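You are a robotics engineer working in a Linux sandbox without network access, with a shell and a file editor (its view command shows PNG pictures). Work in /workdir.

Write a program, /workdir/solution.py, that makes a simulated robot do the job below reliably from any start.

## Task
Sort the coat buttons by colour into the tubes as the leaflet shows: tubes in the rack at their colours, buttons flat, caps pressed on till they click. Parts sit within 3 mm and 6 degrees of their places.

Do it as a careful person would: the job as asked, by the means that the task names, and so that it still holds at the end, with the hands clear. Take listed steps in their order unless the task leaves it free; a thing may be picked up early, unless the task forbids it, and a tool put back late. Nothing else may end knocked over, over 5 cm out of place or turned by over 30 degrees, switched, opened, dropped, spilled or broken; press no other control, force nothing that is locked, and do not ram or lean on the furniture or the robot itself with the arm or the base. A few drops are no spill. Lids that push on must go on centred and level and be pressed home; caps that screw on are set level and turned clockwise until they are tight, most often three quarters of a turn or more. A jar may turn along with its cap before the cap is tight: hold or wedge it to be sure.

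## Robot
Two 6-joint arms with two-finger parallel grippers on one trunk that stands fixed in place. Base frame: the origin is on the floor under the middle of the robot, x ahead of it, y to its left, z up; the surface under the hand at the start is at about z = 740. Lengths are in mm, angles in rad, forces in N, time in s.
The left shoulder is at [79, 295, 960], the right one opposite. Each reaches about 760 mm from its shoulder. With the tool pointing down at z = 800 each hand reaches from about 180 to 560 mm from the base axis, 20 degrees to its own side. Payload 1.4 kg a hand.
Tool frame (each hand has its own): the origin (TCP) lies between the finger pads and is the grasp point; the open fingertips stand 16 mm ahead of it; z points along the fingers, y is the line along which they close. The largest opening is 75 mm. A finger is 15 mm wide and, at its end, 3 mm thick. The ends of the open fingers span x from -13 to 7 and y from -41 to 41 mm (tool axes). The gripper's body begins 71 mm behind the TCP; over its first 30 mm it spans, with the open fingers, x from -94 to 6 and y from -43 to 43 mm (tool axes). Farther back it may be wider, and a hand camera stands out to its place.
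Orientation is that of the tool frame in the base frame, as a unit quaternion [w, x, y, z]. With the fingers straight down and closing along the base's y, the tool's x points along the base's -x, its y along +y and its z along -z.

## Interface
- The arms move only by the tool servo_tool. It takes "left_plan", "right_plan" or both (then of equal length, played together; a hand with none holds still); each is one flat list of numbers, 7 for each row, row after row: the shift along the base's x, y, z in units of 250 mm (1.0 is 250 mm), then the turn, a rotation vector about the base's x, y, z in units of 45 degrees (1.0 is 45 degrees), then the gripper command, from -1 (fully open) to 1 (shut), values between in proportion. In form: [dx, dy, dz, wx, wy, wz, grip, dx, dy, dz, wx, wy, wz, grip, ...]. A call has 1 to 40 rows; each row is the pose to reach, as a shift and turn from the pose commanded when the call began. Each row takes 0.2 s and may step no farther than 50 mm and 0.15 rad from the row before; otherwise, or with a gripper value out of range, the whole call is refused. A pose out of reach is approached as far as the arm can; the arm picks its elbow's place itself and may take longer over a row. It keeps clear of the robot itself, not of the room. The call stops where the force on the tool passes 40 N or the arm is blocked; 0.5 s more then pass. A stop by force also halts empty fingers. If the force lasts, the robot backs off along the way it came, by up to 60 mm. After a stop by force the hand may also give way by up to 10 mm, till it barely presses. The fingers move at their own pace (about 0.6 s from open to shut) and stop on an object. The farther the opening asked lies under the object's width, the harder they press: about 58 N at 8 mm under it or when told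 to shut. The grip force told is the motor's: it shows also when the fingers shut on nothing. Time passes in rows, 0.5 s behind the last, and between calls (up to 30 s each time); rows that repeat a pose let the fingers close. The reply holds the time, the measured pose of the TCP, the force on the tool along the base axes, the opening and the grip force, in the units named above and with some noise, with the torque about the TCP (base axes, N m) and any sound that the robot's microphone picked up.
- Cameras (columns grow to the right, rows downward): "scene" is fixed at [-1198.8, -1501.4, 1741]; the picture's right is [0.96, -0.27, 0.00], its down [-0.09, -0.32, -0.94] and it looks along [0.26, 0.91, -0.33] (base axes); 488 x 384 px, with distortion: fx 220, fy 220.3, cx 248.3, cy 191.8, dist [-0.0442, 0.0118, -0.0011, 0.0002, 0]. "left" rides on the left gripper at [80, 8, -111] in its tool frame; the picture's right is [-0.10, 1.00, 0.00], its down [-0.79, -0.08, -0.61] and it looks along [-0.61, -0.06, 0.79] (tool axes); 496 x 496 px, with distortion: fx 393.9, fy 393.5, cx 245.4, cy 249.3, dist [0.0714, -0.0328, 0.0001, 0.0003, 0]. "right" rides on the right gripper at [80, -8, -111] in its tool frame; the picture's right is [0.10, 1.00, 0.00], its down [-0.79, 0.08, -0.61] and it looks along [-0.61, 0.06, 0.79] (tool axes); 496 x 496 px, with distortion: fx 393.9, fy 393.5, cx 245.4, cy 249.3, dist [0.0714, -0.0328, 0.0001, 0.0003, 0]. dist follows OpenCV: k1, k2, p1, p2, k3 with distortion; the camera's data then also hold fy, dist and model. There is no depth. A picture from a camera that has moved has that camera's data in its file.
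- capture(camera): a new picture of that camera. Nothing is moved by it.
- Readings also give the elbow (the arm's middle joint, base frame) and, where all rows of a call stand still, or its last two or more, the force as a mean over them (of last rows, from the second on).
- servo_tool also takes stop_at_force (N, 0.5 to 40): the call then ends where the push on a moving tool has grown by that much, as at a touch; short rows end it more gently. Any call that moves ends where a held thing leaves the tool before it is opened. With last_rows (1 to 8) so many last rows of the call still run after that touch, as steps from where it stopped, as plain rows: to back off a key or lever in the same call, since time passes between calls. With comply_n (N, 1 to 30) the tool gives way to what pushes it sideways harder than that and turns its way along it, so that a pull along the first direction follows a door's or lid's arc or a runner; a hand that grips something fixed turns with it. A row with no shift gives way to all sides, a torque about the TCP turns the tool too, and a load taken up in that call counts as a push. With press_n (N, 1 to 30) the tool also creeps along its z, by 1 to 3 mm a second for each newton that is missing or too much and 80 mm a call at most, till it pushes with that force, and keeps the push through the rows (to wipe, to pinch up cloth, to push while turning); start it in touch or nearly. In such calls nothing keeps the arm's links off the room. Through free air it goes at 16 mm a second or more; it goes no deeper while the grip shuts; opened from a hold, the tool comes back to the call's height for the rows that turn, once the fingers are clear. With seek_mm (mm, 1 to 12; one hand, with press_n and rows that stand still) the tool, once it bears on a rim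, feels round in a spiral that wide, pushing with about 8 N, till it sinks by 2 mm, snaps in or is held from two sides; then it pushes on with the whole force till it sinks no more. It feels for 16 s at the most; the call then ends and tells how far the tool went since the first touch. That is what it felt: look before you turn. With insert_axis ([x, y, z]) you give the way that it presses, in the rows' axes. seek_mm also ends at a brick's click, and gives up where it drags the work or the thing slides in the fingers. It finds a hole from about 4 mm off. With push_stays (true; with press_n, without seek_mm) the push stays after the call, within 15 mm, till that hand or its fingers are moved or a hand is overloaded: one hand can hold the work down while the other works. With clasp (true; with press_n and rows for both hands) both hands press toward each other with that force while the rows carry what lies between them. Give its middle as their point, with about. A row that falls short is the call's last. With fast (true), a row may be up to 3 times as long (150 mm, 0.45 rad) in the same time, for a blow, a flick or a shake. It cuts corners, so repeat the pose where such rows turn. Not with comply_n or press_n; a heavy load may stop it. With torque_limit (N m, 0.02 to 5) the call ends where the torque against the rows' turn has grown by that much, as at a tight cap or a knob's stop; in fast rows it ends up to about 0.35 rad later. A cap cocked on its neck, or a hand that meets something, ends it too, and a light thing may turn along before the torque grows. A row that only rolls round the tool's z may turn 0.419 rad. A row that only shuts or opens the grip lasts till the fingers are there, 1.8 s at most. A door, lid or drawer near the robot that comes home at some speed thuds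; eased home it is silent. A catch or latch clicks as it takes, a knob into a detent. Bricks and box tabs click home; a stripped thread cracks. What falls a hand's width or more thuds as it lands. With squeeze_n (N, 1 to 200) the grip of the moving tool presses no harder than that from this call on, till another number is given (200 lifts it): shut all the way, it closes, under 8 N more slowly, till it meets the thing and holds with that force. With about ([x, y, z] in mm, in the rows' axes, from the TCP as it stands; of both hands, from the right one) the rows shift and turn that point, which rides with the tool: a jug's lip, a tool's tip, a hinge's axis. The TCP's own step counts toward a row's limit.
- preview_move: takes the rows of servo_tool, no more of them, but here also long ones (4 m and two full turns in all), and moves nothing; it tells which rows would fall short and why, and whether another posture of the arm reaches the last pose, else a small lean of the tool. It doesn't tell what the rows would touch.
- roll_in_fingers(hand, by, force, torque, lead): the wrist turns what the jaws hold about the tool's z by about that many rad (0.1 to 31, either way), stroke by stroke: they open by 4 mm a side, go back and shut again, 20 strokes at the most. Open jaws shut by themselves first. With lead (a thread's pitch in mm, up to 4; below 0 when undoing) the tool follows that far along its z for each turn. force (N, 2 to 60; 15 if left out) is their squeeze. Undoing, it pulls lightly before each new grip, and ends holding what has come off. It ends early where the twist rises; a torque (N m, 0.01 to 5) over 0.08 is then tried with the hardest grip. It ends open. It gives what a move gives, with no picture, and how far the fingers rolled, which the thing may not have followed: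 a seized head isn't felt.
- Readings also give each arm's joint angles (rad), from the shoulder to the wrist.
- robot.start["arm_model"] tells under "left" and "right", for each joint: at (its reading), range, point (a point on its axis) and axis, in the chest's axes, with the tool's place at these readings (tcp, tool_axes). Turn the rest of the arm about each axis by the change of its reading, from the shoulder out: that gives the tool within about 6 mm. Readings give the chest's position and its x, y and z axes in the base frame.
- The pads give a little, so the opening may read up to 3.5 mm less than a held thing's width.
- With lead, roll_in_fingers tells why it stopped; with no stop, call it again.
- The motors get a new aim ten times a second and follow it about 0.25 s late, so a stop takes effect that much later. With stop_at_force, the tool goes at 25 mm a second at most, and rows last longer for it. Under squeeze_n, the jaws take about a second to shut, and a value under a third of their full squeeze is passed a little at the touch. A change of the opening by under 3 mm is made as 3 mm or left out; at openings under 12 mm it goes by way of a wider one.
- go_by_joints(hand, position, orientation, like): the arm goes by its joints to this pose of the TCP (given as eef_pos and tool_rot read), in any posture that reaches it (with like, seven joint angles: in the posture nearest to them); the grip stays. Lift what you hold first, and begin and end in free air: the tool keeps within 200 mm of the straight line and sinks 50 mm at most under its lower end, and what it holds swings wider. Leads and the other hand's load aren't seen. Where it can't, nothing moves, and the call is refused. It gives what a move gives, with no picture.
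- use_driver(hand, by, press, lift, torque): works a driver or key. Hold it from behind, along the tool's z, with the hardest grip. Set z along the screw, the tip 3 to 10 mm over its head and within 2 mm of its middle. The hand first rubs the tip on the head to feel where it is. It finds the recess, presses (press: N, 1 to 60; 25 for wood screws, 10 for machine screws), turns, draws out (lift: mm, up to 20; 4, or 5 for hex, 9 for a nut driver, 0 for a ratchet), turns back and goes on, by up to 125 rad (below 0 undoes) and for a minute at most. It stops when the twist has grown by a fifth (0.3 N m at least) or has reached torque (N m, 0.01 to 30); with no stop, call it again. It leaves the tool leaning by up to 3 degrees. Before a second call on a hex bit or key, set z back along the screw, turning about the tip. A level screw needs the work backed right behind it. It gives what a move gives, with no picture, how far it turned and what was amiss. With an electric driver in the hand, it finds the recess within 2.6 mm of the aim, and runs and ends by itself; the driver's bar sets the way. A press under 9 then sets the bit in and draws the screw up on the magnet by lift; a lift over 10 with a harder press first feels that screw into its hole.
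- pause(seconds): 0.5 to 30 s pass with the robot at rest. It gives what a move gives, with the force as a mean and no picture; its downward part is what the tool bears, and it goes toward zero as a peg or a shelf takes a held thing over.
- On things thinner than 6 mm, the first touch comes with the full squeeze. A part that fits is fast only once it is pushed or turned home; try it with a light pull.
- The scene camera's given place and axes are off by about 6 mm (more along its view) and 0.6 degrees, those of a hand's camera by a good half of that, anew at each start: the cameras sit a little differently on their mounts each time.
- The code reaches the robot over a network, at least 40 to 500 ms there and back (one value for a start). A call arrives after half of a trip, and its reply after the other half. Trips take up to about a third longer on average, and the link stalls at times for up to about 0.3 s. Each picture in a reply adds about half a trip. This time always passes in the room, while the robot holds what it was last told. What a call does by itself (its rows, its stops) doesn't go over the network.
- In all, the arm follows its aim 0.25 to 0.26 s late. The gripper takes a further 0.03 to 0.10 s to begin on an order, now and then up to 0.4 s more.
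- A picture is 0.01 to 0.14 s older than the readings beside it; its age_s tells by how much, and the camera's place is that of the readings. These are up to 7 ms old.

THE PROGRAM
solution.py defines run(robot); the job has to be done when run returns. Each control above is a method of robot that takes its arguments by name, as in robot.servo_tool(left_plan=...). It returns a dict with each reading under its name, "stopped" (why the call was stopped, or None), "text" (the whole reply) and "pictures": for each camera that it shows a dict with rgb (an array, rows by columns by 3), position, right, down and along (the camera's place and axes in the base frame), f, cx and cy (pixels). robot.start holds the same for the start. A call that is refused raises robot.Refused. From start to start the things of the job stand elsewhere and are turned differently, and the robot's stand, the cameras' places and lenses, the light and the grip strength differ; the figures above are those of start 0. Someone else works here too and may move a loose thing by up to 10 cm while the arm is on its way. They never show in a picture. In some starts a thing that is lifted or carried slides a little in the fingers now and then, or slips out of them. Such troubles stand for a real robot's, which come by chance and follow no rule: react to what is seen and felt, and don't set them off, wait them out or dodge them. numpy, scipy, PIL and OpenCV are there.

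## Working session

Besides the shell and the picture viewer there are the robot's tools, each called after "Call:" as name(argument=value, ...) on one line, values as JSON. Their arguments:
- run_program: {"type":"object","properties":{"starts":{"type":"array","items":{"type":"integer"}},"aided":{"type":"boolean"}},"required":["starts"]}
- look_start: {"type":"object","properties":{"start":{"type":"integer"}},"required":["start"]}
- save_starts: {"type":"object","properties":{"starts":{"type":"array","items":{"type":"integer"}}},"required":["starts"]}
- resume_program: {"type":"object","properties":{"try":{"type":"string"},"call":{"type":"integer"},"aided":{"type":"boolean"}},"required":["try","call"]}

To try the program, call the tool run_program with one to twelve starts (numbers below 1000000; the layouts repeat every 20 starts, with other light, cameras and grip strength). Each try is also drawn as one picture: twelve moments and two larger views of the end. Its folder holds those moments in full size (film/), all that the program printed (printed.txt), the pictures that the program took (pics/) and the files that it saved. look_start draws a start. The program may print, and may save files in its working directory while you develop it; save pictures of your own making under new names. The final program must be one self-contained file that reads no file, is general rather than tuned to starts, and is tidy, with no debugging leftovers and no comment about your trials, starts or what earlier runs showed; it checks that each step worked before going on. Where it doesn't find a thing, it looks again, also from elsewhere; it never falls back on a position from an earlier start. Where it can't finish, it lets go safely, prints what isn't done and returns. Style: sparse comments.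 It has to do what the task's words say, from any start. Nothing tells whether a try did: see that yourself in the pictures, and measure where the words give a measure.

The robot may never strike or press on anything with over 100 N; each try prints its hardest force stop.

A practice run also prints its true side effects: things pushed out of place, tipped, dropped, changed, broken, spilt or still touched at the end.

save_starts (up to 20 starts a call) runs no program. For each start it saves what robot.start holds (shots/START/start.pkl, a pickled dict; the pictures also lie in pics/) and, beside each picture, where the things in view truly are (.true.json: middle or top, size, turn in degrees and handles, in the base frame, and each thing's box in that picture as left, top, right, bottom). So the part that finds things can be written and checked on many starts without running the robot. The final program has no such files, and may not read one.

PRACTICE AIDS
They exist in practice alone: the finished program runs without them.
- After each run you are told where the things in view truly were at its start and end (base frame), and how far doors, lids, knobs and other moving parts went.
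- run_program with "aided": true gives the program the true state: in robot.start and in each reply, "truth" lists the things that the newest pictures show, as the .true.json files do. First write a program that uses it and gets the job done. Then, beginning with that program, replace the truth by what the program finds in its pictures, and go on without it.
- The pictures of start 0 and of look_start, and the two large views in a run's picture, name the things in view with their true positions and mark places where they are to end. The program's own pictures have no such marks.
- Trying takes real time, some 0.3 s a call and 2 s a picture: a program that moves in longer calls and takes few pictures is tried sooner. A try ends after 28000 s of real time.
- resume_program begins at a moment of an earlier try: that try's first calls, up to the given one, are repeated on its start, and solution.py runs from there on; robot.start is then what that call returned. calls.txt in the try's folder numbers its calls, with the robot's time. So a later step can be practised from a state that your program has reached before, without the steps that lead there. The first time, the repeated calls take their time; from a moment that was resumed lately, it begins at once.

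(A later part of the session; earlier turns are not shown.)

View /workdir/dev/m0.png

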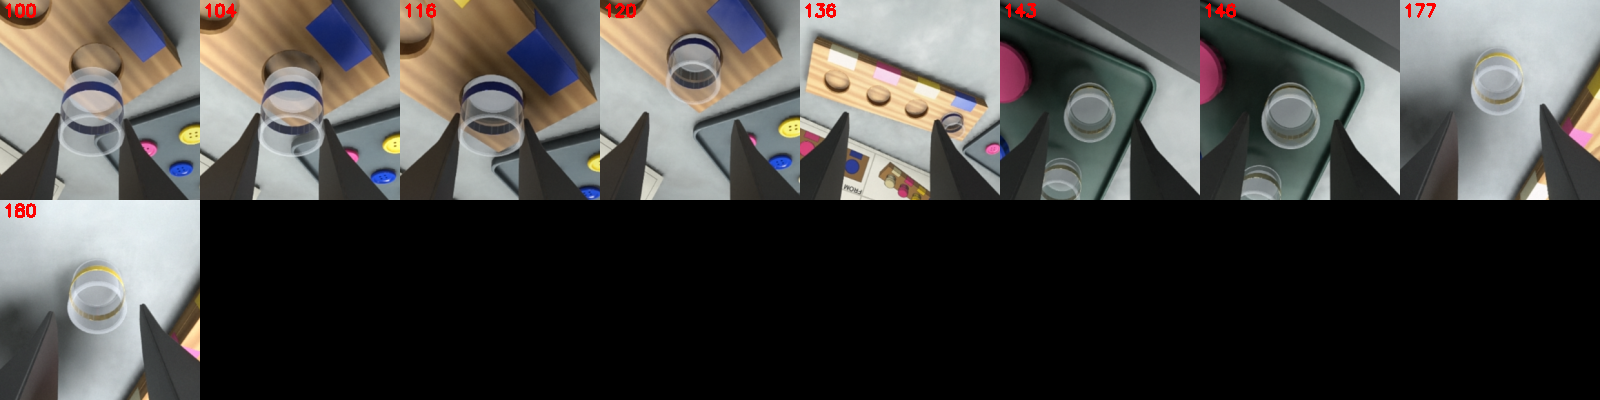

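View /workdir/dev/m1.png

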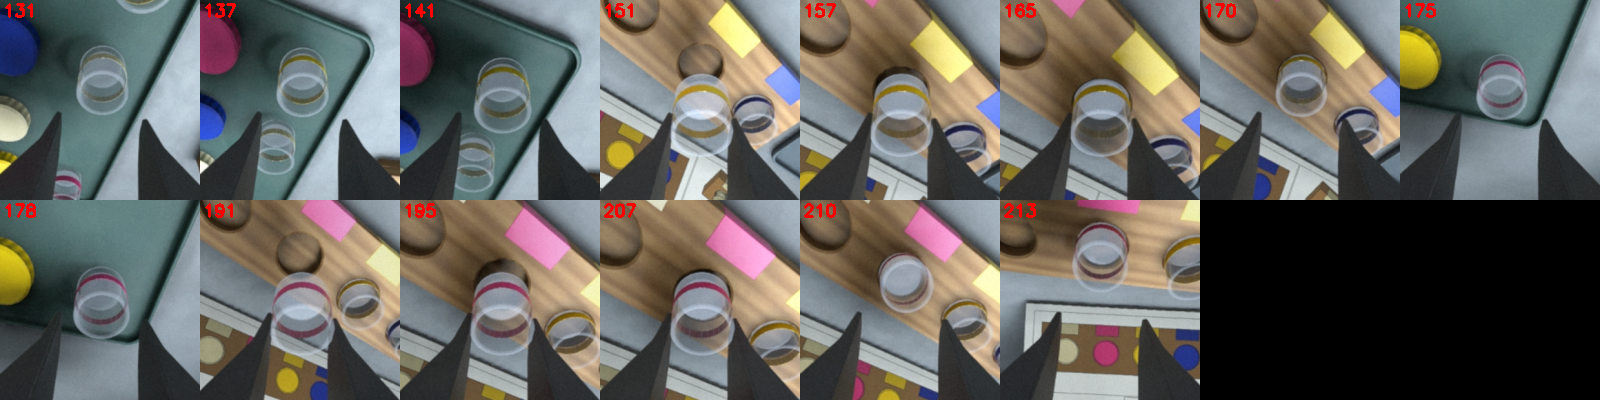

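```bash
cd /workdir && wc -l src/*.py && cat src/e_job.py
```

```text
  109 src/a_geom.py
  255 src/b_view.py
  236 src/c_parts.py
  325 src/d_hand.py
  864 src/e_job.py
 1789 total


def grip_pose(t, heading, pitch):
    """The pose that has the fingers' ends about the point t, with their low corner at its height."""
    R = attitude(heading, pitch)
    p = t - R @ np.array([1.5 + 3 * np.clip(pitch / 0.35, -1, 1), 0, 16])
    return np.r_[p[:2], t[2] - min(CORNERS @ R[2])], R


class Job:
    # x, y to the hand's own side, z, heading and pitch of the poses from which the table is looked over
    SURVEY = [(250, 300, 985, 0, 0), (310, 250, 1020, 0, 0.15), (300, 350, 1020, 0, 0.13), (410, 300, 1020, 0, 0.2),
              (265, 240, 1000, -0.1, -0.15), (400, 190, 1020, -0.2, 0.2), (490, 260, 950, 0, 0.35),
              (265, 380, 1000, 0.2, -0.15), (420, 390, 1000, 0, 0.2), (490, 370, 950, 0.1, 0.35),
              (290, 110, 1000, -0.6, 0.05), (400, 70, 1000, -0.5, 0.2)]
    SWINGS = [0] + [side * 0.3 * k for k in range(1, 7) for side in (1, -1)]
    BACK, FORWARD = -0.28, 0.74  # pitches between which a lying tube is tipped past its balance
    PITCHES = sorted(np.arange(-8, 23) * 0.04, key=lambda pitch: max(pitch, -2.5 * pitch))

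    def __init__(self, robot):
        self.robot, self.calibration = robot, Calibration()
        self.hands = [Hand(robot, name, self.calibration) for name in ("left", "right")]
        self.loose = []
        self.in_rack = {}  # colour: how many buttons its tube holds
        self.capped, self.clicked = set(), set()
        self.failures = Counter()
        self.doubts = []

    # The rack

    def hole(self, colour, rack=None):
        t, R = rack or self.calibration.rack()
        return t + R @ HOLES[colour] - UP * HOLE_DEPTH

    def load_hulls(self, hand, view):
        p, R = view.tool
        return [hand.held.kind.hull(p + R @ hand.held.t, R @ hand.held.R)] if hand.held else []

    def see_rack(self, hand, view, widely=False):
        """Find the rack in this view and learn from it; gives its pose as this view has it, or None."""
        t, R, H = self.calibration.predict(hand, view)
        hidden = self.load_hulls(hand, view)
        if widely:
            score, guess, yaw = search_rack(view)
            if score < 0.3:
                return None
            fit = fit_rack_widely(view, guess, yaw, view.without(hidden, 5))
        else:
            hidden += [CAP.hull(self.hole(c, (t, R)) + UP * z, R) for c in self.in_rack for z in (12, 25)]
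            prior = H @ self.calibration.P @ H.T + spread(1.5, 1.5, 1, 0.006, 0.006, 0.008)
            free = view.without(hidden, 3)
            fit = Fit(view, rack_model, t, R, prior, start=10, free=free)
            if fit.share < 0.8:
                nudged = Fit(view, rack_model, t, R, prior + spread(8, 8, 3, 0.02, 0.02, 0.08), 14, free)
                if nudged.share > max(0.75, fit.share + 0.1):
                    fit = nudged
                    self.calibration.loosen_rack()
                    dbg('print', text='  rack nudged')  #dbg
        dbg('rack', count=fit.count, share=fit.share, dt=fit.t - t, dr=np.degrees(rotvec(fit.R @ R.T)))  #dbg
        if fit.count < 40 or fit.share < 0.65 or not labels_agree(view, fit.t, fit.R):
            return None
        if widely and not (self.calibration.P[-1, -1] < 0.5 and norm(fit.t - t) < 45 and not hand.calibrated):
            self.calibration.forget_rack(fit.t, yaw_of(fit.R))
        self.calibration.update(hand, view, fit)
        p, Q = view.p, view.R
        hand.place_view(view)
        return view.p + view.R @ Q.T @ (fit.t - p), view.R @ Q.T @ fit.R

    def view_from(self, hand, target, distance, pitch, swing=0.0):
        for more in np.arange(0, 0.7, 0.06):
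            p, R = hand.viewpoint(target, distance, pitch + more, swing)
            if hand.posture(p, R) is not None:
                self.travel(hand, p, R)
                return hand.look()
        return None

    def look_over(self, hand, x, y, z, heading, pitch):
        """A view from high up; y and the heading count toward the hand's own side."""
        p, R = np.array([x, hand.side * y, z], float), attitude(hand.side * heading, pitch)
        for _ in range(12):
            if hand.posture(p, R, elbow=0.3) is not None:
                break
            p = p - rot(UP * hand.bearing(p)) @ [6, 0, 6]
        self.travel(hand, p, R)
        view = hand.look()
        view.free = view.without(self.load_hulls(hand, view), 5)
        if not hand.calibrated:
            hand.tints.append(table_white(view))
            hand.white = np.median(hand.tints, 0)
            view.balance(hand.white)
        return view

    def find_rack(self, hand):
        for x, y in ((335, 85), (270, 130), (400, 110), (300, 0)):
            view = self.look_over(hand, x, y, 1025, -0.66, 0.19)
            score, t, _ = search_rack(view)
            if score < 0.5 or not hand.calibrated:
                view = score > 0.2 and self.view_from(hand, t, 300, 0)
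            if view and self.see_rack(hand, view, widely=True):
                return
        raise Trouble("the rack is not to be seen")

    def calibrate(self, hand):
        for pose in self.SURVEY:
            if not hand.mount_shift.any():
                hand.find_fingertips(self.look_over(hand, *pose))
        self.find_rack(hand)
        for distance, pitch, swing in ((250, 0.5, 0), (240, 0.15, 0.7), (240, 0.15, -0.7), (190, 0.3, 0)):
            view = self.view_from(hand, self.calibration.rack()[0], distance, pitch, swing)
            if view and not self.see_rack(hand, view):
                self.find_rack(hand)
        hand.calibrated = True

    # Moving about

    def lowest(self, hand, p, R):
        """Height of the lowest point of the hand and its load in this pose."""
        return p[2] + min(*CORNERS @ R[2], hand.focus() @ R[2])

    def raised(self, hand, p, R):
        """The pose lifted to the carrying height, and drawn in where the arm is too short for that."""
        p = p + UP * max(0, CARRY_Z - self.lowest(hand, p, R))
        for _ in range(10):
            if hand.solve(p, R, hand.guess(p)) is not None:
                break
            p = p - rot(UP * hand.bearing(p)) @ [4, 0, 0]
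        return p, R

    def check(self, hand, stopped):
        if hand.held and hand.width < 0.72 * hand.span:
            hand.send([hand.aim] * 3)
            part, hand.span = hand.held, hand.width
            dbg('slip', hand=hand)  #dbg
            if part.kind is BUTTON and hand.width > BUTTON.height / 2.5:
                part.t = hand.gripped - 16 * part.R[:, 2]
                raise Trouble(f"the {part} has turned on its edge in the fingers")
            hand.held = None
            raise Trouble(f"the {part} slipped out of the fingers")
        if stopped:
            raise Trouble(f"the {hand.name} arm was stopped: {stopped}")

    def go(self, hand, p, R):
        self.check(hand, hand.move(p, R))

    def step(self, hand, p, R, stride=8.0):
        self.check(hand, hand.step(p, R, stride))

    def lift(self, hand):
        p, R = hand.forward(hand.q_goal)[:2]
        if self.lowest(hand, p, R) < CARRY_Z - 8:
            p, R = self.raised(hand, p, R)
            stopped = hand.move(p, R)
            if stopped == "out of reach":
                stopped = hand.move(p - rot(UP * hand.bearing(p)) @ [30, 0, 0], R)
            self.check(hand, stopped)
        if hand.aim_age > 120:
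            hand.renew_aim()

    def make_way_for(self, hand):
        other = self.hands[1 - hand.index]
        if not other.parked:
            self.park(other)

    def travel(self, hand, p, R):
        """Go to a pose, crossing the table high enough to clear all that stands on it."""
        self.make_way_for(hand)
        hand.parked = False
        self.lift(hand)
        self.go(hand, *self.raised(hand, p, R))
        if self.lowest(hand, p, R) < CARRY_Z - 1:
            self.step(hand, p, R, stride=20.0)

    def park(self, hand):
        self.lift(hand)
        self.go(hand, np.array([200.0, hand.side * 450, 985]), attitude(hand.side * 0.8, 0))
        hand.parked = True

    def come_down(self, hand, p, R, within, height):
        """Near a pose from above, staying the higher the farther off it the hand is; tells whether it got there."""
        path = []  #dbg
        for _ in range(16):
            miss = hand.miss(p, R)
            path.append((norm(miss[:2]), miss[2], hand.bearing_down()))  #dbg
            if (norm(miss[:2]) < within and abs(miss[2]) < height) or hand.touch() > 4.5:
                break
            above = max(0.45 * (miss[2] - 4), min(norm(miss[:2]) - 2 * within, 8), 0)
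            self.step(hand, p + UP * above, R)
        dbg('path', name='down', path=path)  #dbg
        miss = hand.miss(p, R)
        return norm(miss[:2]) < 1.5 * within and abs(miss[2]) < 1.6 * height

    def come_to_rest(self, hand, p, R, within, height):
        """Come down to a pose, and anew if the joints creep off it afterwards."""
        for _ in range(3):
            if not self.come_down(hand, p, R, within, height):
                return False
            before = hand.miss(p, R)  #dbg
            self.check(hand, hand.send([hand.aim] * 3))
            dbg('print', text=f'  rest {before @ rot(UP * heading_of(R))} {hand.miss(p, R) @ rot(UP * heading_of(R))}')  #dbg
            if abs(hand.miss(p, R)[2]) < 1.4 * height:
                return True
        return self.come_down(hand, p, R, within, height)

    def sink(self, hand, p, R, depth, within, newtons):
        """Step down the upright line through p, to this depth or until the hand bears on something."""
        heights = []
        path = []  #dbg
        for _ in range(30):
            miss = hand.miss(p, R)
            off, height = norm(miss[:2]), miss[2]
            heights.append(height)
            path.append((*(miss @ rot(UP * heading_of(R))), hand.bearing_down()))  #dbg
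            stalled = len(heights) > 2 and heights[-3] - height < 0.9
            if height < -depth or (height < 0 and off > within + 2) or (stalled and hand.touch() > newtons):
                break
            centred = height < 0 or off < within + 0.25 * height
            self.step(hand, p + UP * (height - 2 if centred else max(height, 2.5)), R)
            if hand.miss(p, R)[2] < height - 1.5:
                hand.drags.append(hand.bearing_down())
        dbg('path', name='sink', path=path)  #dbg
        return hand.miss(p, R)

    # Loose parts

    def to_do(self, kind):
        if kind is BUTTON:
            return sum(BUTTON_COUNT.values()) - sum(self.in_rack.values())
        return len(COLOURS) - len(self.in_rack if kind is TUBE else self.capped)

    def over_rack(self, t, margin):
        origin, R = self.calibration.rack()
        return (np.abs((t - origin) @ R)[:2] < np.array(RACK_HALF) + margin).all()

    def in_reach(self, t):
        return any(norm((t - hand.chain.shoulder)[:2]) < 630 for hand in self.hands)

    def note_sighting(self, part):
        known = next((old for old in self.loose if old.kind is part.kind and old.may_be(part.colour)
                      and norm((old.t - part.t)[:2]) < 14), None)
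        if known is None:
            self.loose.append(part)
            return
        known.sightings += 1
        known.t = known.t + (part.t - known.t) / known.sightings
        if part.colour == "yellow":
            known.colour = "yellow"

    def survey(self, hand, kinds, wanted):
        """Look over one side of the table, until all that is left to do has been seen from two viewpoints."""
        for x, y, z, heading, pitch in self.SURVEY:
            seen = [part for part in self.loose if part.sightings > 1]
            counts = Counter(part.kind for part in seen)
            if any(map(wanted, seen)) and all(counts[kind] >= self.to_do(kind) for kind in kinds):
                break
            view = self.look_over(hand, x, y, z, heading, pitch)
            middle = view.p + rot(UP * hand.side * heading) @ [220, 0, 0]
            for kind in kinds:
                for part in find_parts(view, kind, middle, 230, [TRAY_Z]):
                    if self.in_reach(part.t) and not self.over_rack(part.t, 5):
                        self.note_sighting(part)
        dbg('print', text='loose ' + ', '.join(f'{p.colour[:2]}{p.kind.name[0]}{p.sightings} {p.t[0]:.0f} {p.t[1]:.0f}' for p in self.loose if p.kind in kinds))  #dbg

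    def candidates(self, kind, colour):
        """Loose parts that may be the one wanted, the likeliest first; the table is looked over when none is left."""
        def wanted(part):
            return part.kind is kind and part.may_be(colour)

        def listed(sightings):
            while True:
                parts = [part for part in self.loose if wanted(part) and part.sightings >= sightings]
                if not parts:
                    return
                yield min(parts, key=lambda part: (part.sightings < 2, part.colour != colour))

        yield from listed(2)
        kinds = (BUTTON,) if kind is BUTTON else (TUBE, CAP)
        for part in self.loose:
            part.sightings *= part.kind not in kinds
        for hand in self.hands[::1 if kind is BUTTON else -1]:
            self.survey(hand, kinds, wanted)
            yield from listed(1)

    def free_spot(self, legs, height=0, elbow=None):
        """A bare place on the table that these hands reach with these pitches, or None."""
        hand = legs[0][0]
        for x, y, heading in ((290, 60, -0.5), (350, 120, -0.5), (270, 160, -0.6), (380, 20, -0.5)):
            view = self.look_over(hand, x, y, 1010, heading, 0.1)
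            spots = [t for t, room in plain_table(view, np.array([400.0, 0]))
                     if room > 38 and t[0] > 255 and not self.over_rack(t, 45)]
            dbg('spots', spots=spots)  #dbg
            spots.sort(key=lambda t: max(norm(t - h.chain.shoulder) for h, _ in legs))
            for t in spots[::len(spots) // 25 + 1]:
                if all(any(self.approaches(h, t + UP * height, pitch, elbow)) for h, pitch in legs):
                    return t
        return None

    # Taking a part

    def camera_clears(self, hand, p, R, t):
        """Whether the camera stays above the rack and the loose parts, and sees the point t past the stand."""
        eye = p + R @ hand.told_mount[0]
        tops = [part.t[2] + part.kind.height for part in self.loose if norm((part.t - eye)[:2]) < 55]
        in_sight = (t[0] - 22 - eye[0]) * (eye[2] - STAND_Z) > (STAND_X - eye[0]) * (eye[2] - t[2]) or eye[0] > STAND_X
        return in_sight and eye[2] - 35 > max(tops + [RACK_Z + 33 if self.over_rack(eye, 30) else TRAY_Z + 8])

    def approaches(self, hand, t, pitch, elbow=None, below=8.0, swings=SWINGS):
        """Headings in which the fingers can come down to the point t, each with its postures high and low."""
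        elbow = elbow or 1.05 - 0.7 * max(pitch, 0)
        for swing in swings:
            heading = hand.bearing(t) + swing
< truncated lines 318-581 >
... UP * 5, R)
        raise Trouble(f"the {hand.held} does not go into its place")

    def let_go(self, hand):
        """Open the fingers and draw them up."""
        part, hand.held = hand.held, None
        hand.jaws(2 * part.kind.radius + 12)
        self.lift(hand)

    def set_down(self, hand, spot, R):
        """Lower the load on to the table in this attitude and let go; gives where its foot came to be."""
        p = spot - R @ hand.held.t
        self.travel(hand, p + UP * 35, R)
        self.come_down(hand, p + UP * 10, R, within=4.0, height=4.0)
        miss = self.sink(hand, p, R, depth=12, within=5.0, newtons=2.0)
        hand.relax()
        if hand.span < 2 * BUTTON.height:  # a button held on its edge would stay so: push it over
            hand.jaws(20)
            self.step(hand, hand.pose()[0] + 20 * R[:, 1] - 2 * UP, R)
            miss += 17 * R[:, 1]
        self.let_go(hand)
        return spot + miss * [1, 1, 0]

    def attitude_near(self, hand, t, pitch, **options):
        """An attitude in which the fingers can come down to the point t, with about this pitch."""
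        self.lift(hand)
        for other in sorted([pitch] + self.PITCHES, key=lambda other: abs(other - pitch)):
            heading = self.heading_to(hand, t, other, **options)
            if heading is not None:
                return attitude(heading, other)
        raise Trouble(f"a place is out of the {hand.name} hand's reach")

    def put_down(self, hand, spot, swings=SWINGS):
        """Stand the load on the table, as level as the arm allows; gives it as a loose part."""
        held, pitch = hand.held, self.level_pitch(hand)
        R = self.attitude_near(hand, spot + UP * held.kind.grip_height, pitch, elbow=0.35, swings=swings)
        part = Part(held.kind, held.colour, self.set_down(hand, spot, R), rot(UP * yaw_of(R @ held.R)))
        part.sure, part.sightings = True, 2
        self.loose.insert(0, part)
        return part

    # A tube that has fallen over

    def fallen_tubes(self, colour):
        for hand in self.hands[::-1]:
            for x, y, z, heading, pitch in self.SURVEY:
                view = self.look_over(hand, x, y, z, heading, pitch)
                upright = [part.t for part in self.loose if part.kind is TUBE and part.sightings > 1]
                for tube in find_fallen_tubes(view, colour, view.p + rot(UP * hand.side * heading) @ [220, 0, 0], 230):
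                    if not self.over_rack(tube.t, 5) and all(norm((tube.t - t)[:2]) > 20 for t in upright):
                        yield tube

    def plan_fallen(self, tube):
        """A grip across the tube: with the fingers leaning back and its mouth ahead if it can be, else any."""
        middle = tube.t + UP * FALLEN.grip_height
        for pitch, turn in [(self.BACK, 0)] + [(pitch, turn) for pitch in self.PITCHES for turn in (0, np.pi)]:
            for hand in self.nearest_first(middle):
                swing = wrap(yaw_of(tube.R) + turn - hand.bearing(middle))
                heading = self.heading_to(hand, middle, pitch, elbow=0.5, swings=[swing]) if abs(swing) < 2 else None
                if heading is not None:
                    return hand, heading, pitch
        return None

    def stand_up(self, tube):
        """Tip a fallen tube on to its foot by swinging the fingers forward; if need be, move and turn it first."""
        self.loose = [part for part in self.loose if part.kind is not FALLEN] + [tube]
        for _ in range(5):
            plan = tube in self.loose and self.plan_fallen(tube)
            if not plan:
                break
            hand, heading, pitch = plan
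            spot = self.free_spot([(hand, self.BACK), (hand, self.FORWARD)], height=15, elbow=0.5)
            spot = tube.t if spot is None else spot
            dbg('print', text=f'stand up {tube.t} yaw {np.degrees(yaw_of(tube.R)):.0f} spot {spot}')  #dbg
            if not self.take(tube, tube.colour, *plan):
                continue
            self.lift(hand)
            turn = np.pi * (np.cos(yaw_of(tube.R) - heading) < 0)
            hand.held.R = hand.held.R @ rot(UP * turn)
            heading = self.heading_to(hand, spot + UP * 15, self.FORWARD, elbow=0.35)
            if not turn and pitch <= self.BACK and heading is not None:
                hand.held.t = hand.held.t - hand.held.R[:, 0] * TUBE.height / 2
                self.set_down(hand, spot, attitude(heading, self.FORWARD))
                return True
            ways = self.approaches(hand, spot + UP * FALLEN.grip_height, self.BACK, elbow=0.55)
            swings = [wrap(way[0] + turn - hand.bearing(spot)) for way in ways]
            tube = self.put_down(hand, spot, [swing for swing in swings if abs(swing) < 1.9] + self.SWINGS[::-1])
        return False

    # The steps

    def inspect(self, hand, colour, attempt):
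        """A view of a tube's place and the rack's pose in it: from where the hand is, then from elsewhere."""
        if attempt:
            view = self.view_from(hand, self.hole(colour) + UP * 20, 190, 0.4, swing=0.5 * (-1) ** attempt)
        else:
            view = hand.look()
        rack = view and self.see_rack(hand, view)
        if view and not rack:
            self.find_rack(hand)
        return view, rack

    def put_tube(self, colour):
        hand = self.pick(TUBE, colour, self.hole(colour))
        self.fit_in(hand, colour, depth=7, least=3, within=2.5)
        self.let_go(hand)
        self.in_rack[colour] = 0
        for attempt in range(3):
            view, rack = self.inspect(hand, colour, attempt)
            fit = rack and self.see_tube(hand, view, colour, rack)
            dbg('print', text=fit and f'  check {fit.x[:3]} tilt {np.degrees(fit.x[3:5])} share {fit.share:.2f}')  #dbg
            dbg('truth', near=self.hole(colour))  #dbg
            if fit and fit.share > 0.55:
                return
        del self.in_rack[colour]
        raise Trouble(f"the {colour} tube does not stand in its hole")

    def has_landed(self, hand, colour, attempts):
        """Whether one more button lies flat in a tube, by the height at which holes show; None if that is unclear."""
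        before = self.in_rack[colour]
        for attempt in attempts:
            view, rack = self.inspect(hand, colour, attempt)
            if rack:
                floor = self.see_tube(hand, view, colour, rack).t + UP * TUBE_FLOOR
                old = find_holes(view, floor + UP * BUTTON.height * (before - 1))[0] if before else 0
                new = find_holes(view, floor + UP * BUTTON.height * before)[0]
                dbg('print', text=f'  count {before + 1} {np.array([old, new]) * 100} attempt {attempt}')  #dbg
                dbg('truth', near=self.hole(colour))  #dbg
                if new > max(0.09, old * (1.2 if attempt else 0.7)):
                    return True
                if attempt and old > max(0.12, 1.5 * new):
                    return False
        return None

    def stir(self, hand, colour, reach):
        """Move the shut fingertips round in a tube's mouth, so that a button that stands on its edge falls flat."""
        top, middle = self.hole(colour) + UP * TUBE.height, np.array([-2.5, 0, 5.5])
        R = self.attitude_near(hand, top - UP * 10, 0.3, elbow=0.55)
        self.travel(hand, top + UP * 35 - R @ middle, R)
        _, rack = self.inspect(hand, colour, 0)
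        if not rack:
            return
        p = self.hole(colour, rack) + UP * TUBE.height - R @ middle
        hand.jaws(0, rows=5, squeeze_n=20)
        self.come_down(hand, p + UP * 14, R, within=1.5, height=2.5)
        miss = self.sink(hand, p, R, depth=0, within=1.5, newtons=1.5)
        for ahead, aside in ((0, 1.4), (1, 0), (0, -1.4), (-1, 0), (0, 0)):
            shift = rot(UP * heading_of(R)) @ [reach * ahead, reach * aside, max(0, miss[2] - 1)]
            for _ in range(3):
                if norm(hand.miss(p + shift, R)) > 1.2:
                    self.step(hand, p + shift, R)
            dbg('print', text=f'  stir {hand.miss(p, R) @ rot(UP * heading_of(R))} touch {hand.touch():.1f}')  #dbg
        hand.relax()
        self.lift(hand)
        hand.jaws(40)

    def put_button(self, colour):
        hand = self.pick(BUTTON, colour, self.hole(colour) + UP * TUBE.height)
        fitted = self.attempt(self.fit_in, hand, colour, depth=4, least=-1.5, within=1.7)
        over_tube = norm((hand.pose()[0] - self.hole(colour))[:2]) < 30
        if fitted:
            self.let_go(hand)
        landed = not hand.held and self.has_landed(hand, colour, range(0 if fitted else 1, 4))
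        for reach in (4.0, 5.0, 5.5):
            if landed is None and over_tube:
                self.attempt(self.stir, hand, colour, reach)
                landed = self.has_landed(hand, colour, range(1, 4))
        if landed is None and fitted:
            self.doubts.append(f"a {colour} button was not seen lying flat in its tube")
        elif not landed:
            raise Trouble(f"the {colour} button is not in its tube")
        self.in_rack[colour] += 1

    def put_cap(self, colour):
        hand = self.pick(CAP, colour, self.hole(colour) + UP * (TUBE.height - CAP_DEPTH))
        hand.heard = ""
        self.fit_in(hand, colour, depth=6, least=3.5, within=4.0)
        self.let_go(hand)
        self.capped.add(colour)
        if "snap" in hand.heard:
            self.clicked.add(colour)

    def press_approach(self, top):
        for pitch in np.arange(0.16, 0.9, 0.04):
            for hand in self.nearest_first(top):
                for heading, high, low in self.approaches(hand, top, pitch, elbow=0.55, below=0):
                    self.make_way_for(hand)
                    push = rot(UP * heading) @ [min(0.3, 1.5 * (pitch - 0.16)), 0, -1]
                    if hand.can_follow([high, low, low + hand.yielding(low, 30 * push)]):
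                        return hand, attitude(heading, pitch), push
        raise Trouble("a cap is out of reach")

    def press_cap(self, colour):
        hand, R, push = self.press_approach(self.hole(colour) + UP * (TUBE.height - CAP_DEPTH + CAP.height))
        dbg('print', text=f'press {colour} {hand.name} pitch {np.degrees(pitch_of(R)):.0f}')  #dbg
        hand.set_jaws(60)
        self.travel(hand, self.hole(colour) + UP * (TUBE.height + 35) - R @ TIP, R)
        view, rack = self.inspect(hand, colour, 0)
        if not rack:
            raise Trouble("the rack is not where it was")
        fit = Fit(view, CAP.edges, self.hole(colour, rack) + UP * (TUBE.height - CAP_DEPTH), np.eye(3),
                  spread(1.5, 1.5, 1.5, 0.06, 0.06, 0.001), start=5, faint=0.55)
        dbg('print', text=f'  cap {fit.x[:3] @ rot(UP * heading_of(R))} tilt {np.degrees(fit.x[3:5])} share {fit.share:.2f}')  #dbg
        if fit.share < 0.45 or norm(fit.x[:3]) > 2.8 or norm(fit.x[3:5]) > 0.07:
            raise Trouble(f"the {colour} cap does not sit level on its tube")
        p = fit.t + UP * CAP.height - R @ TIP
        hand.jaws(0, rows=5, squeeze_n=20)
        self.come_down(hand, p + UP * 6, R, within=2.0, height=3.0)
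        miss = self.sink(hand, p, R, depth=5, within=2.0, newtons=2.0)
        if abs(miss[2]) > 5 or norm(miss[:2]) > 4:
            hand.relax()
            raise Trouble(f"the {colour} cap was not felt at its place")
        q, start, hand.heard = hand.q, hand.pose()[0], ""
        for newtons in range(8, min(38, 31 + 2 * self.failures[self.press_cap, colour]), 2):
            stopped = hand.drive([q + hand.yielding(q, newtons * push)], stride=10.0)
            ahead, aside, _ = (hand.pose()[0] - start) @ rot(UP * heading_of(R))
            dbg('print', text=f'    {newtons} {ahead:.1f} {aside:.1f} {_:.1f} F {hand.force @ rot(UP * heading_of(R))}')  #dbg
            if stopped or "snap" in hand.heard or not -9 < ahead < 3.5 or abs(aside) > 3.5:
                break
        hand.q_goal = q
        hand.drive([q], stride=15.0)
        self.lift(hand)
        if "snap" not in hand.heard:
            raise Trouble(f"the {colour} cap did not click")
        self.clicked.add(colour)

    def open_steps(self, patience):
        """What is still to do, in the leaflet's order; a step is listed once the steps it needs are done."""
        tubes = [(self.put_tube, c) for c in COLOURS if c not in self.in_rack]
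        buttons = [(self.put_button, c) for c in COLOURS if self.in_rack.get(c, 9) < BUTTON_COUNT[c]]
        caps = [(self.press_cap if c in self.capped else self.put_cap, c) for c in COLOURS
                if self.in_rack.get(c, 0) >= BUTTON_COUNT[c] and c not in self.clicked]
        return [step for step in tubes + buttons + caps if self.failures[step] < patience]

    def put_aside(self, hand):
        spot = self.free_spot([(hand, max(0, self.level_pitch(hand)))])
        self.put_down(hand, hand.source if spot is None else spot)

    def lower_in_place(self, hand):
        hand.relax()
        p, R = hand.pose()
        self.sink(hand, p, R, depth=60, within=8.0, newtons=2.0)
        self.sink(hand, hand.pose()[0], R, depth=60, within=8.0, newtons=2.0)

    def empty_hands(self):
        """Put what is held on a bare spot, else back where it was taken, else on whatever is below it."""
        for hand in self.hands:
            for way, *arguments in ((self.put_aside,), (self.put_down, hand.source), (self.lower_in_place,)):
                if hand.held:
                    self.attempt(way, hand, *arguments)
            if hand.held:
                self.let_go(hand)

    def attempt(self, step, *arguments, **options):
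        """Tells whether the step went through."""
        try:
            step(*arguments, **options)
            return True
        except (Trouble, self.robot.Refused) as trouble:
            print(f"Trouble: {trouble}")
            return False

    def prepare(self):
        for hand in self.hands:
            if not hand.calibrated:
                self.calibrate(hand)

    def take_step(self, step, colour):
        self.empty_hands()
        step(colour)

    def report(self):
        missing = [f"the {c} tube is not in the rack" for c in COLOURS if c not in self.in_rack]
        missing += [f"the {c} tube has {self.in_rack.get(c, 0)} of its {n} buttons" for c, n in BUTTON_COUNT.items()
                    if self.in_rack.get(c, 0) != n]
        missing += [f"the {c} cap has not clicked" for c in COLOURS if c not in self.clicked]
        print("Not done: " + "; ".join(missing + self.doubts) if missing or self.doubts else "Done.")

    def run(self):
        ready = any(self.attempt(self.prepare) for _ in range(3))
        for patience in (5, 7):
            while ready and self.open_steps(patience):
                step = self.open_steps(patience)[0]
                self.failures[step] = 0 if self.attempt(self.take_step, *step) else self.failures[step] + 1
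        self.attempt(self.empty_hands)
        self.attempt(self.look_over, self.hands[0], 300, 130, 1020, -0.6, 0.15)
        self.report()


def run(robot):
    Job(robot).run()
```

```bash
cd /workdir && cat src/d_hand.py
```

```text
class Calibration:
    """Kalman filter over both arms' errors and the rack's place."""

    # joint zeros, joint gains, sag, base play, tool shift, camera turn, stand tilt and height
    SIGMA = np.array([0.04] * 6 + [0.006] * 6 + [0.002, 0.002, 0.01, 0.015] + [0.0008]
                     + [1.5] * 3 + [0.006] * 3 + [0.002, 0.002, 2.0])
    N = len(SIGMA)

    def __init__(self):
        self.x = np.zeros(2 * self.N + 3)
        self.x[[16, 16 + self.N]] = 0.0026
        self.P = spread(*self.SIGMA, *self.SIGMA, 1, 1, 1)

    def errors(self, hand, x=None):
        return (self.x if x is None else x)[hand.index * self.N:(hand.index + 1) * self.N]

    def rack(self, x=None):
        x = self.x if x is None else x
        return np.array([x[-3], x[-2], RACK_Z]), rot(UP * x[-1])

    def forget_rack(self, t, yaw):
        self.x[-3:] = t[0], t[1], yaw
        self.P[-3:], self.P[:, -3:] = 0, 0
        self.P[-3:, -3:] = spread(40, 40, 0.15)

    def loosen_rack(self):
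        self.P[-3:, -3:] += spread(10, 10, 0.1)

    def predict(self, hand, view):
        """Where the rack should appear in this view's frame, and how that depends on the state."""
        def apparent(x):
            p, R = hand.camera(view.q, view.play, self.errors(hand, x))
            t, Q = self.rack(x)
            back = view.R @ R.T
            return view.p + back @ (t - p), back @ Q

        t, R = apparent(self.x)
        H = np.zeros((6, len(self.x)))
        for i in [*range(hand.index * self.N, (hand.index + 1) * self.N), -3, -2, -1]:
            x = self.x.copy()
            x[i] += 1e-4
            t1, R1 = apparent(x)
            H[:, i] = np.r_[t1 - t, rotvec(R1 @ R.T)] / 1e-4
        return t, R, H

    def update(self, hand, view, fit):
        self.P[-3:, -3:] += spread(0.1, 0.1, 0.0005)
        noise = np.linalg.inv(fit.info + np.linalg.inv(spread(50, 50, 50, 0.3, 0.3, 0.3)))
        noise += spread(0.5, 0.5, 0.4, 0.004, 0.004, 0.003)
        before = self.x.copy()
        for _ in range(2):
            t, R, H = self.predict(hand, view)
            surprise = np.r_[fit.t - t, rotvec(fit.R @ R.T)] + H @ (self.x - before)
            gain = self.P @ H.T @ np.linalg.inv(H @ self.P @ H.T + noise)
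            self.x = before + gain @ surprise
        self.P = self.P - gain @ H @ self.P
        self.P = (self.P + self.P.T) / 2


class Hand:
    """One arm. Poses given to it and told by it are the true ones, as far as the calibration knows."""

    MIDDLE = np.array([0, 0.6, 1.2, 1.1, 1.57, 0])
    PLAY = 0.0026
    SLACK = np.array([1.6, 6, 5, 4, 2.4, 2.8]) / 1000  # a joint moves only once its aim leads by more
    STIFFNESS = np.array([80, 80, 80, 10, 10, 10]) * 1000.0  # N mm / rad
    WEIGHT = np.array([1, 1, 0.6, 30, 30, 30])
    DAMPING = spread(40, 40, 40, 20, 20, 10)

    def __init__(self, robot, name, calibration):
        start = robot.start
        self.robot, self.name, self.calibration = robot, name, calibration
        self.index, self.side = (0, 1) if name == "left" else (1, -1)
        self.chain = Chain(start["arm_model"][name], np.array(start["chest position"], float))
        self.q = self.q_aim = self.q_goal = self.chain.rest
        self.play = 0.0  # where the base joint stands in its play, -1 to 1
        self.grip = -1.0
        self.strain = 0.0  # the way asked of it since it last moved
        self.drags = [2.2] * 6  # pushes at which the hand still sank through free air
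        self.white, self.tints = np.ones(3), []
        p, R = self.chain.tcp, self.chain.tool
        self.aim, self.aim_age = (p, R), 0
        self.heard = ""
        eye, axes = self.told_camera(start["pictures"][name])
        self.told_mount = (eye - p) @ R, R.T @ axes
        self.mount_shift, self.tip_pixels = np.zeros(3), ([], [])
        self.calibrated = self.parked = False
        self.held = None  # a part, placed in the tool frame
        self.gripped = None  # where in the tool frame that part is expected
        self.span = None  # the opening with which it is held
        self.source = None  # where it was taken
        self.read(start)

    @staticmethod
    def told_camera(picture):
        axes = np.array([picture["right"], picture["down"], picture["along"]], float).T
        return np.array(picture["position"], float), Rotation.from_matrix(axes).as_matrix()

    def forward(self, q, play=0.0, e=None):
        e = self.calibration.errors(self) if e is None else e
        levers = self.chain.forward(q)[2][2, 1:5] / np.array([60, 100, 200, 200])
        dq = e[:6] + e[6:12] * (q - self.MIDDLE) - np.r_[-e[16] * play, e[12:16] * levers, 0]
        p, R, J = self.chain.forward(q + dq)
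        tilt = rot([e[23], e[24], 0])
        return self.chain.shoulder + tilt @ (p + R @ e[17:20] - self.chain.shoulder) + UP * e[25], tilt @ R, J

    def camera(self, q, play, e=None):
        e = self.calibration.errors(self) if e is None else e
        p, R, _ = self.forward(q, play, e)
        eye, axes = self.told_mount
        turn = rot(e[20:23])
        return p + R @ (TIP + turn @ (eye + self.mount_shift - TIP)), R @ turn @ axes

    def pose(self):
        return self.forward(self.q, self.play)[:2]

    def solve(self, p, R, q=None):
        return self.chain.inverse(p, R, self.q if q is None else q, self.forward)

    def bearing(self, p):
        return np.arctan2(*(p - self.chain.shoulder)[1::-1])

    def guess(self, p):
        return self.MIDDLE + np.r_[-self.side * self.bearing(p), np.zeros(5)]

    def posture(self, p, R, elbow=0.5):
        """Joint angles for this pose with room to spare, or None."""
        q = self.solve(p, R, self.guess(p))
        low, high = self.chain.limits.T
        if q is None or q[2] < elbow or (q < low + 0.08).any() or (q > high - 0.08).any():
            return None
        p, R, _ = self.chain.forward(q)
        eye, body = p + R @ self.told_mount[0], finger_hulls(0)[-1] @ R.T + p
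        body_clear = ((body[:, 0] > STAND_X + 14) | (body[:, 2] > STAND_Z + 10)).all()
        return q if body_clear and (eye[0] > STAND_X + 31 or eye[2] > STAND_Z + 24) else None

    def rows(self, aims):
        p0, R0 = self.aim
        plan = [float(v) for p, R in aims for v in (*(p - p0) / 250, *rotvec(R @ R0.T) / (np.pi / 4), self.grip)]
        return {self.name + "_plan": plan}

    def can_follow(self, postures):
        """Whether the robot would let the arm through these postures."""
        if np.abs(postures[0] - self.q_aim)[[0, 5]].sum() > 2.5:
            postures = [(self.q_aim + postures[0]) / 2] + postures
        try:
            reply = self.robot.preview_move(**self.rows([self.chain.forward(q)[:2] for q in postures]))
        except self.robot.Refused:
            return False
        dbg('print', text='    preview ' + reply['text'][:150]) if 'fall short' in reply['text'] else None  #dbg
        return not any("fall short" in key for key in reply)

    def note(self, p, R):
        q = self.chain.inverse(p, R, self.q)
        q = self.joints if q is None else q
        self.play = float(np.clip(self.play - (q[0] - self.q[0]) / self.PLAY, -1, 1))
        self.q = q

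    def read(self, reply):
        self.reply = reply
        self.joints = np.array(reply[self.name + "_joint angles"])[Chain.JOINTS]
        w, x, y, z = reply[self.name + "_tool_rot"]
        self.note(np.array(reply[self.name + "_eef_pos"], float), Rotation.from_quat([x, y, z, w]).as_matrix())
        self.width = reply[self.name + "_width"]
        self.heard += str(reply.get("heard", ""))
        self.force = np.array(reply[self.name + "_contact_force"], float)  #dbg

    def send(self, aims, **options):
        """Play aims, given as readings, one a row; tells why the call was stopped, or None."""
        for first in range(0, len(aims), 40):
            self.read(self.robot.servo_tool(**self.rows(aims[first:first + 40]), **options))
            self.aim = aims[first:first + 40][-1]
            self.aim_age += len(aims[first:first + 40])
            stopped = self.reply["stopped"]
            if stopped or any("out of reach" in key for key in self.reply):
                dbg('print', text='OUT ' + str([v for k, v in self.reply.items() if 'out of reach' in k]))  #dbg
                self.q_aim = self.q_goal = self.q
                self.aim, self.aim_age = self.chain.forward(self.q)[:2], np.inf
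                return stopped or "out of reach"
        return None

    def renew_aim(self):
        """Rows count from the robot's aim, which drifts and is only roughly known after a stop: set it outright."""
        p, R = self.aim
        x, y, z, w = Rotation.from_matrix(R).as_quat()
        try:
            self.read(self.robot.go_by_joints(hand=self.name, position=list(p), orientation=[w, x, y, z],
                                              like=list(self.reply[self.name + "_joint angles"])))
            self.aim_age = np.inf if self.reply["stopped"] else 0
        except self.robot.Refused:
            pass

    def drive(self, targets, stride=40.0, rest=0):
        """Lead the joints' aims through these angles."""
        aims = []
        for q in targets:
            (p0, R0, _), (p1, R1, _) = self.chain.forward(self.q_aim), self.chain.forward(q)
            n = int(np.ceil(max(norm(p1 - p0) / stride, norm(rotvec(R1 @ R0.T)) * 360 / stride,
                                np.abs(q - self.q_aim).max() * 200 / stride, 0.1)))
            aims += [self.chain.forward(self.q_aim + k / n * (q - self.q_aim))[:2] for k in range(1, n + 1)]
            self.q_aim = q
        return self.send(aims + aims[-1:] * rest)

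    def angles(self, p, R):
        """Heading and pitch, the heading counted from the arm's bearing so that the wrist turns the free way."""
        return np.array([self.bearing(p) + wrap(heading_of(R) - self.bearing(p)), pitch_of(R)])

    def move(self, p, R):
        """Go straight through free air to this pose, to within some millimetres."""
        p0, R0, _ = self.forward(self.q_goal)
        first, last = self.angles(p0, R0), self.angles(p, R)
        n = int(max(norm(p - p0) / 75, norm(last - first))) + 1
        targets = []
        for k in np.arange(1, n + 1) / n:
            q = self.solve(p0 + k * (p - p0), attitude(*first + k * (last - first)) if k < 1 else R, self.q_goal)
            if q is not None:
                self.q_goal = q
                targets.append(q)
        if q is None:
            self.q_goal = self.q_aim
            raise Trouble("a pose is out of reach")
        return self.drive(targets, rest=1)

    def focus(self):
        """The point that is steered: the load's foot, or the fingers' ends."""
        return self.held.t if self.held else TIP * [0.5, 0, 1]

    def miss(self, p, R):
        """How far that point is from where this pose would have it."""
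        p1, R1 = self.pose()
        return p1 - p + (R1 - R) @ self.focus()

    def step(self, p, R, stride=8.0):
        """A short move that also takes up what the joints' friction has left of the last one."""
        q = self.solve(p, R, self.q_goal)
        if q is None:
            raise Trouble("a pose is out of reach")
        p0, R0, _ = self.forward(self.q_goal)
        _, R1, J = self.forward(self.q, self.play)
        J[:3] += np.cross(J[3:].T, R1 @ self.focus()).T
        J, miss = J * self.WEIGHT[:, None], np.r_[-self.miss(p0, R0), rotvec(R0 @ R1.T)] * self.WEIGHT
        change = q - self.q_goal + np.linalg.solve(J.T @ J + self.DAMPING, J.T @ miss)
        way = np.sign(change)
        slack = np.maximum(0, self.SLACK - way * (self.q_aim - self.joints))
        change += way * slack * np.minimum(1, np.linalg.norm(J, axis=0) * np.abs(change) / 1.5)
        self.q_goal, before = q, self.miss(p, R)
        stopped = self.drive([self.q_aim + change], stride)
        self.strain = 0.0 if norm(self.miss(p, R) - before) > 0.25 * norm(before) else self.strain + norm(before)
        if self.strain > 32 and not stopped:
            return self.relax() or "it is caught"
        return stopped

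    def yielding(self, q, force):
        """How far the joints' aims must lead for the fingertips to push with this force."""
        _, R, J = self.chain.forward(q)
        return force @ (J[:3] + np.cross(J[3:].T, R @ TIP).T) / self.STIFFNESS

    def bearing_down(self):
        """The downward push, friction included, that the aim's lead stands for."""
        give = self.chain.forward(self.q)[2][2] @ self.yielding(self.q, UP)
        return (self.chain.forward(self.q)[0] - self.aim[0])[2] / give

    def touch(self):
        """The downward push beyond what friction takes."""
        return self.bearing_down() - np.median(self.drags[-25:])

    def relax(self):
        """Take the aim back to the tool, so that it presses no more."""
        self.q_goal, self.strain = self.q, 0.0
        return self.drive([self.q], stride=12.0)

    def set_jaws(self, width):
        self.grip = float(np.clip(1 - 2 * width / MAX_OPENING, -1, 1))

    def jaws(self, width, rows=3, **options):
        self.set_jaws(width)
        return self.send([self.aim] * rows, **options)

    def look(self):
        picture = self.robot.capture(camera=self.name)["pictures"][self.name]
        eye, axes = self.told_camera(picture)
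        R = axes @ self.told_mount[1].T
        self.note(eye - R @ self.told_mount[0], R)
        view = View(picture, self.white)
        view.q, view.play = self.q, self.play
        self.place_view(view)
        p, R = view.tool
        margin = 3 if self.mount_shift.any() else 16
        view.free = view.without([hull @ R.T + p for hull in finger_hulls(self.width)], margin)
        dbg('view', hand=self, view=view)  #dbg
        return view

    def place_view(self, view):
        view.p, view.R = self.camera(view.q, view.play)
        view.tool = self.forward(view.q, view.play)[:2]

    def find_fingertips(self, view):
        """Correct the camera's place on the gripper, once each open fingertip has shown thrice at the same pixel."""
        p, R = view.tool
        rows, targets = [], []
        for side, pixels in zip((1, -1), self.tip_pixels):
            tip = p + R @ (TIP + [0, side * (self.width / 2 + 1.1), 0])
            guess = view.project(tip)
            outward = guess - view.project(tip - 10 * R[:, 2] + side * R[:, 1])
            pixel = fingertip_pixel(view, guess, outward / norm(outward))
            pixels += [] if pixel is None else [pixel]
            agreeing = max(([a for a in pixels if norm(a - b) < 0.8] for b in pixels), key=len, default=[])
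            if len(agreeing) >= 3:
                ray = view.rays(np.median(agreeing, 0))[0]
                rows.append(np.eye(3) - np.outer(ray, ray) / (ray @ ray))
                targets.append(rows[-1] @ (tip - view.p))
        if len(rows) == 2:
            shift, miss = np.linalg.lstsq(np.vstack(rows), np.concatenate(targets), rcond=None)[:2]
            dbg('print', text=f'mount {shift @ R} miss {miss[0]:.2f} n {[len(a) for a in self.tip_pixels]}')  #dbg
            if norm(shift) < 14 and miss[0] < 1.5:
                self.mount_shift = shift @ R

    def viewpoint(self, target, distance, pitch, swing=0.0, above=0.36):
        """The pose whose camera has the target at this distance, `above` rad over the picture's middle."""
        eye, axes = self.told_mount
        R = attitude(self.bearing(target) + swing, pitch)
        ray = R @ axes @ np.array([0, -np.sin(above), np.cos(above)])
        return target - distance * ray - R @ eye, R
```

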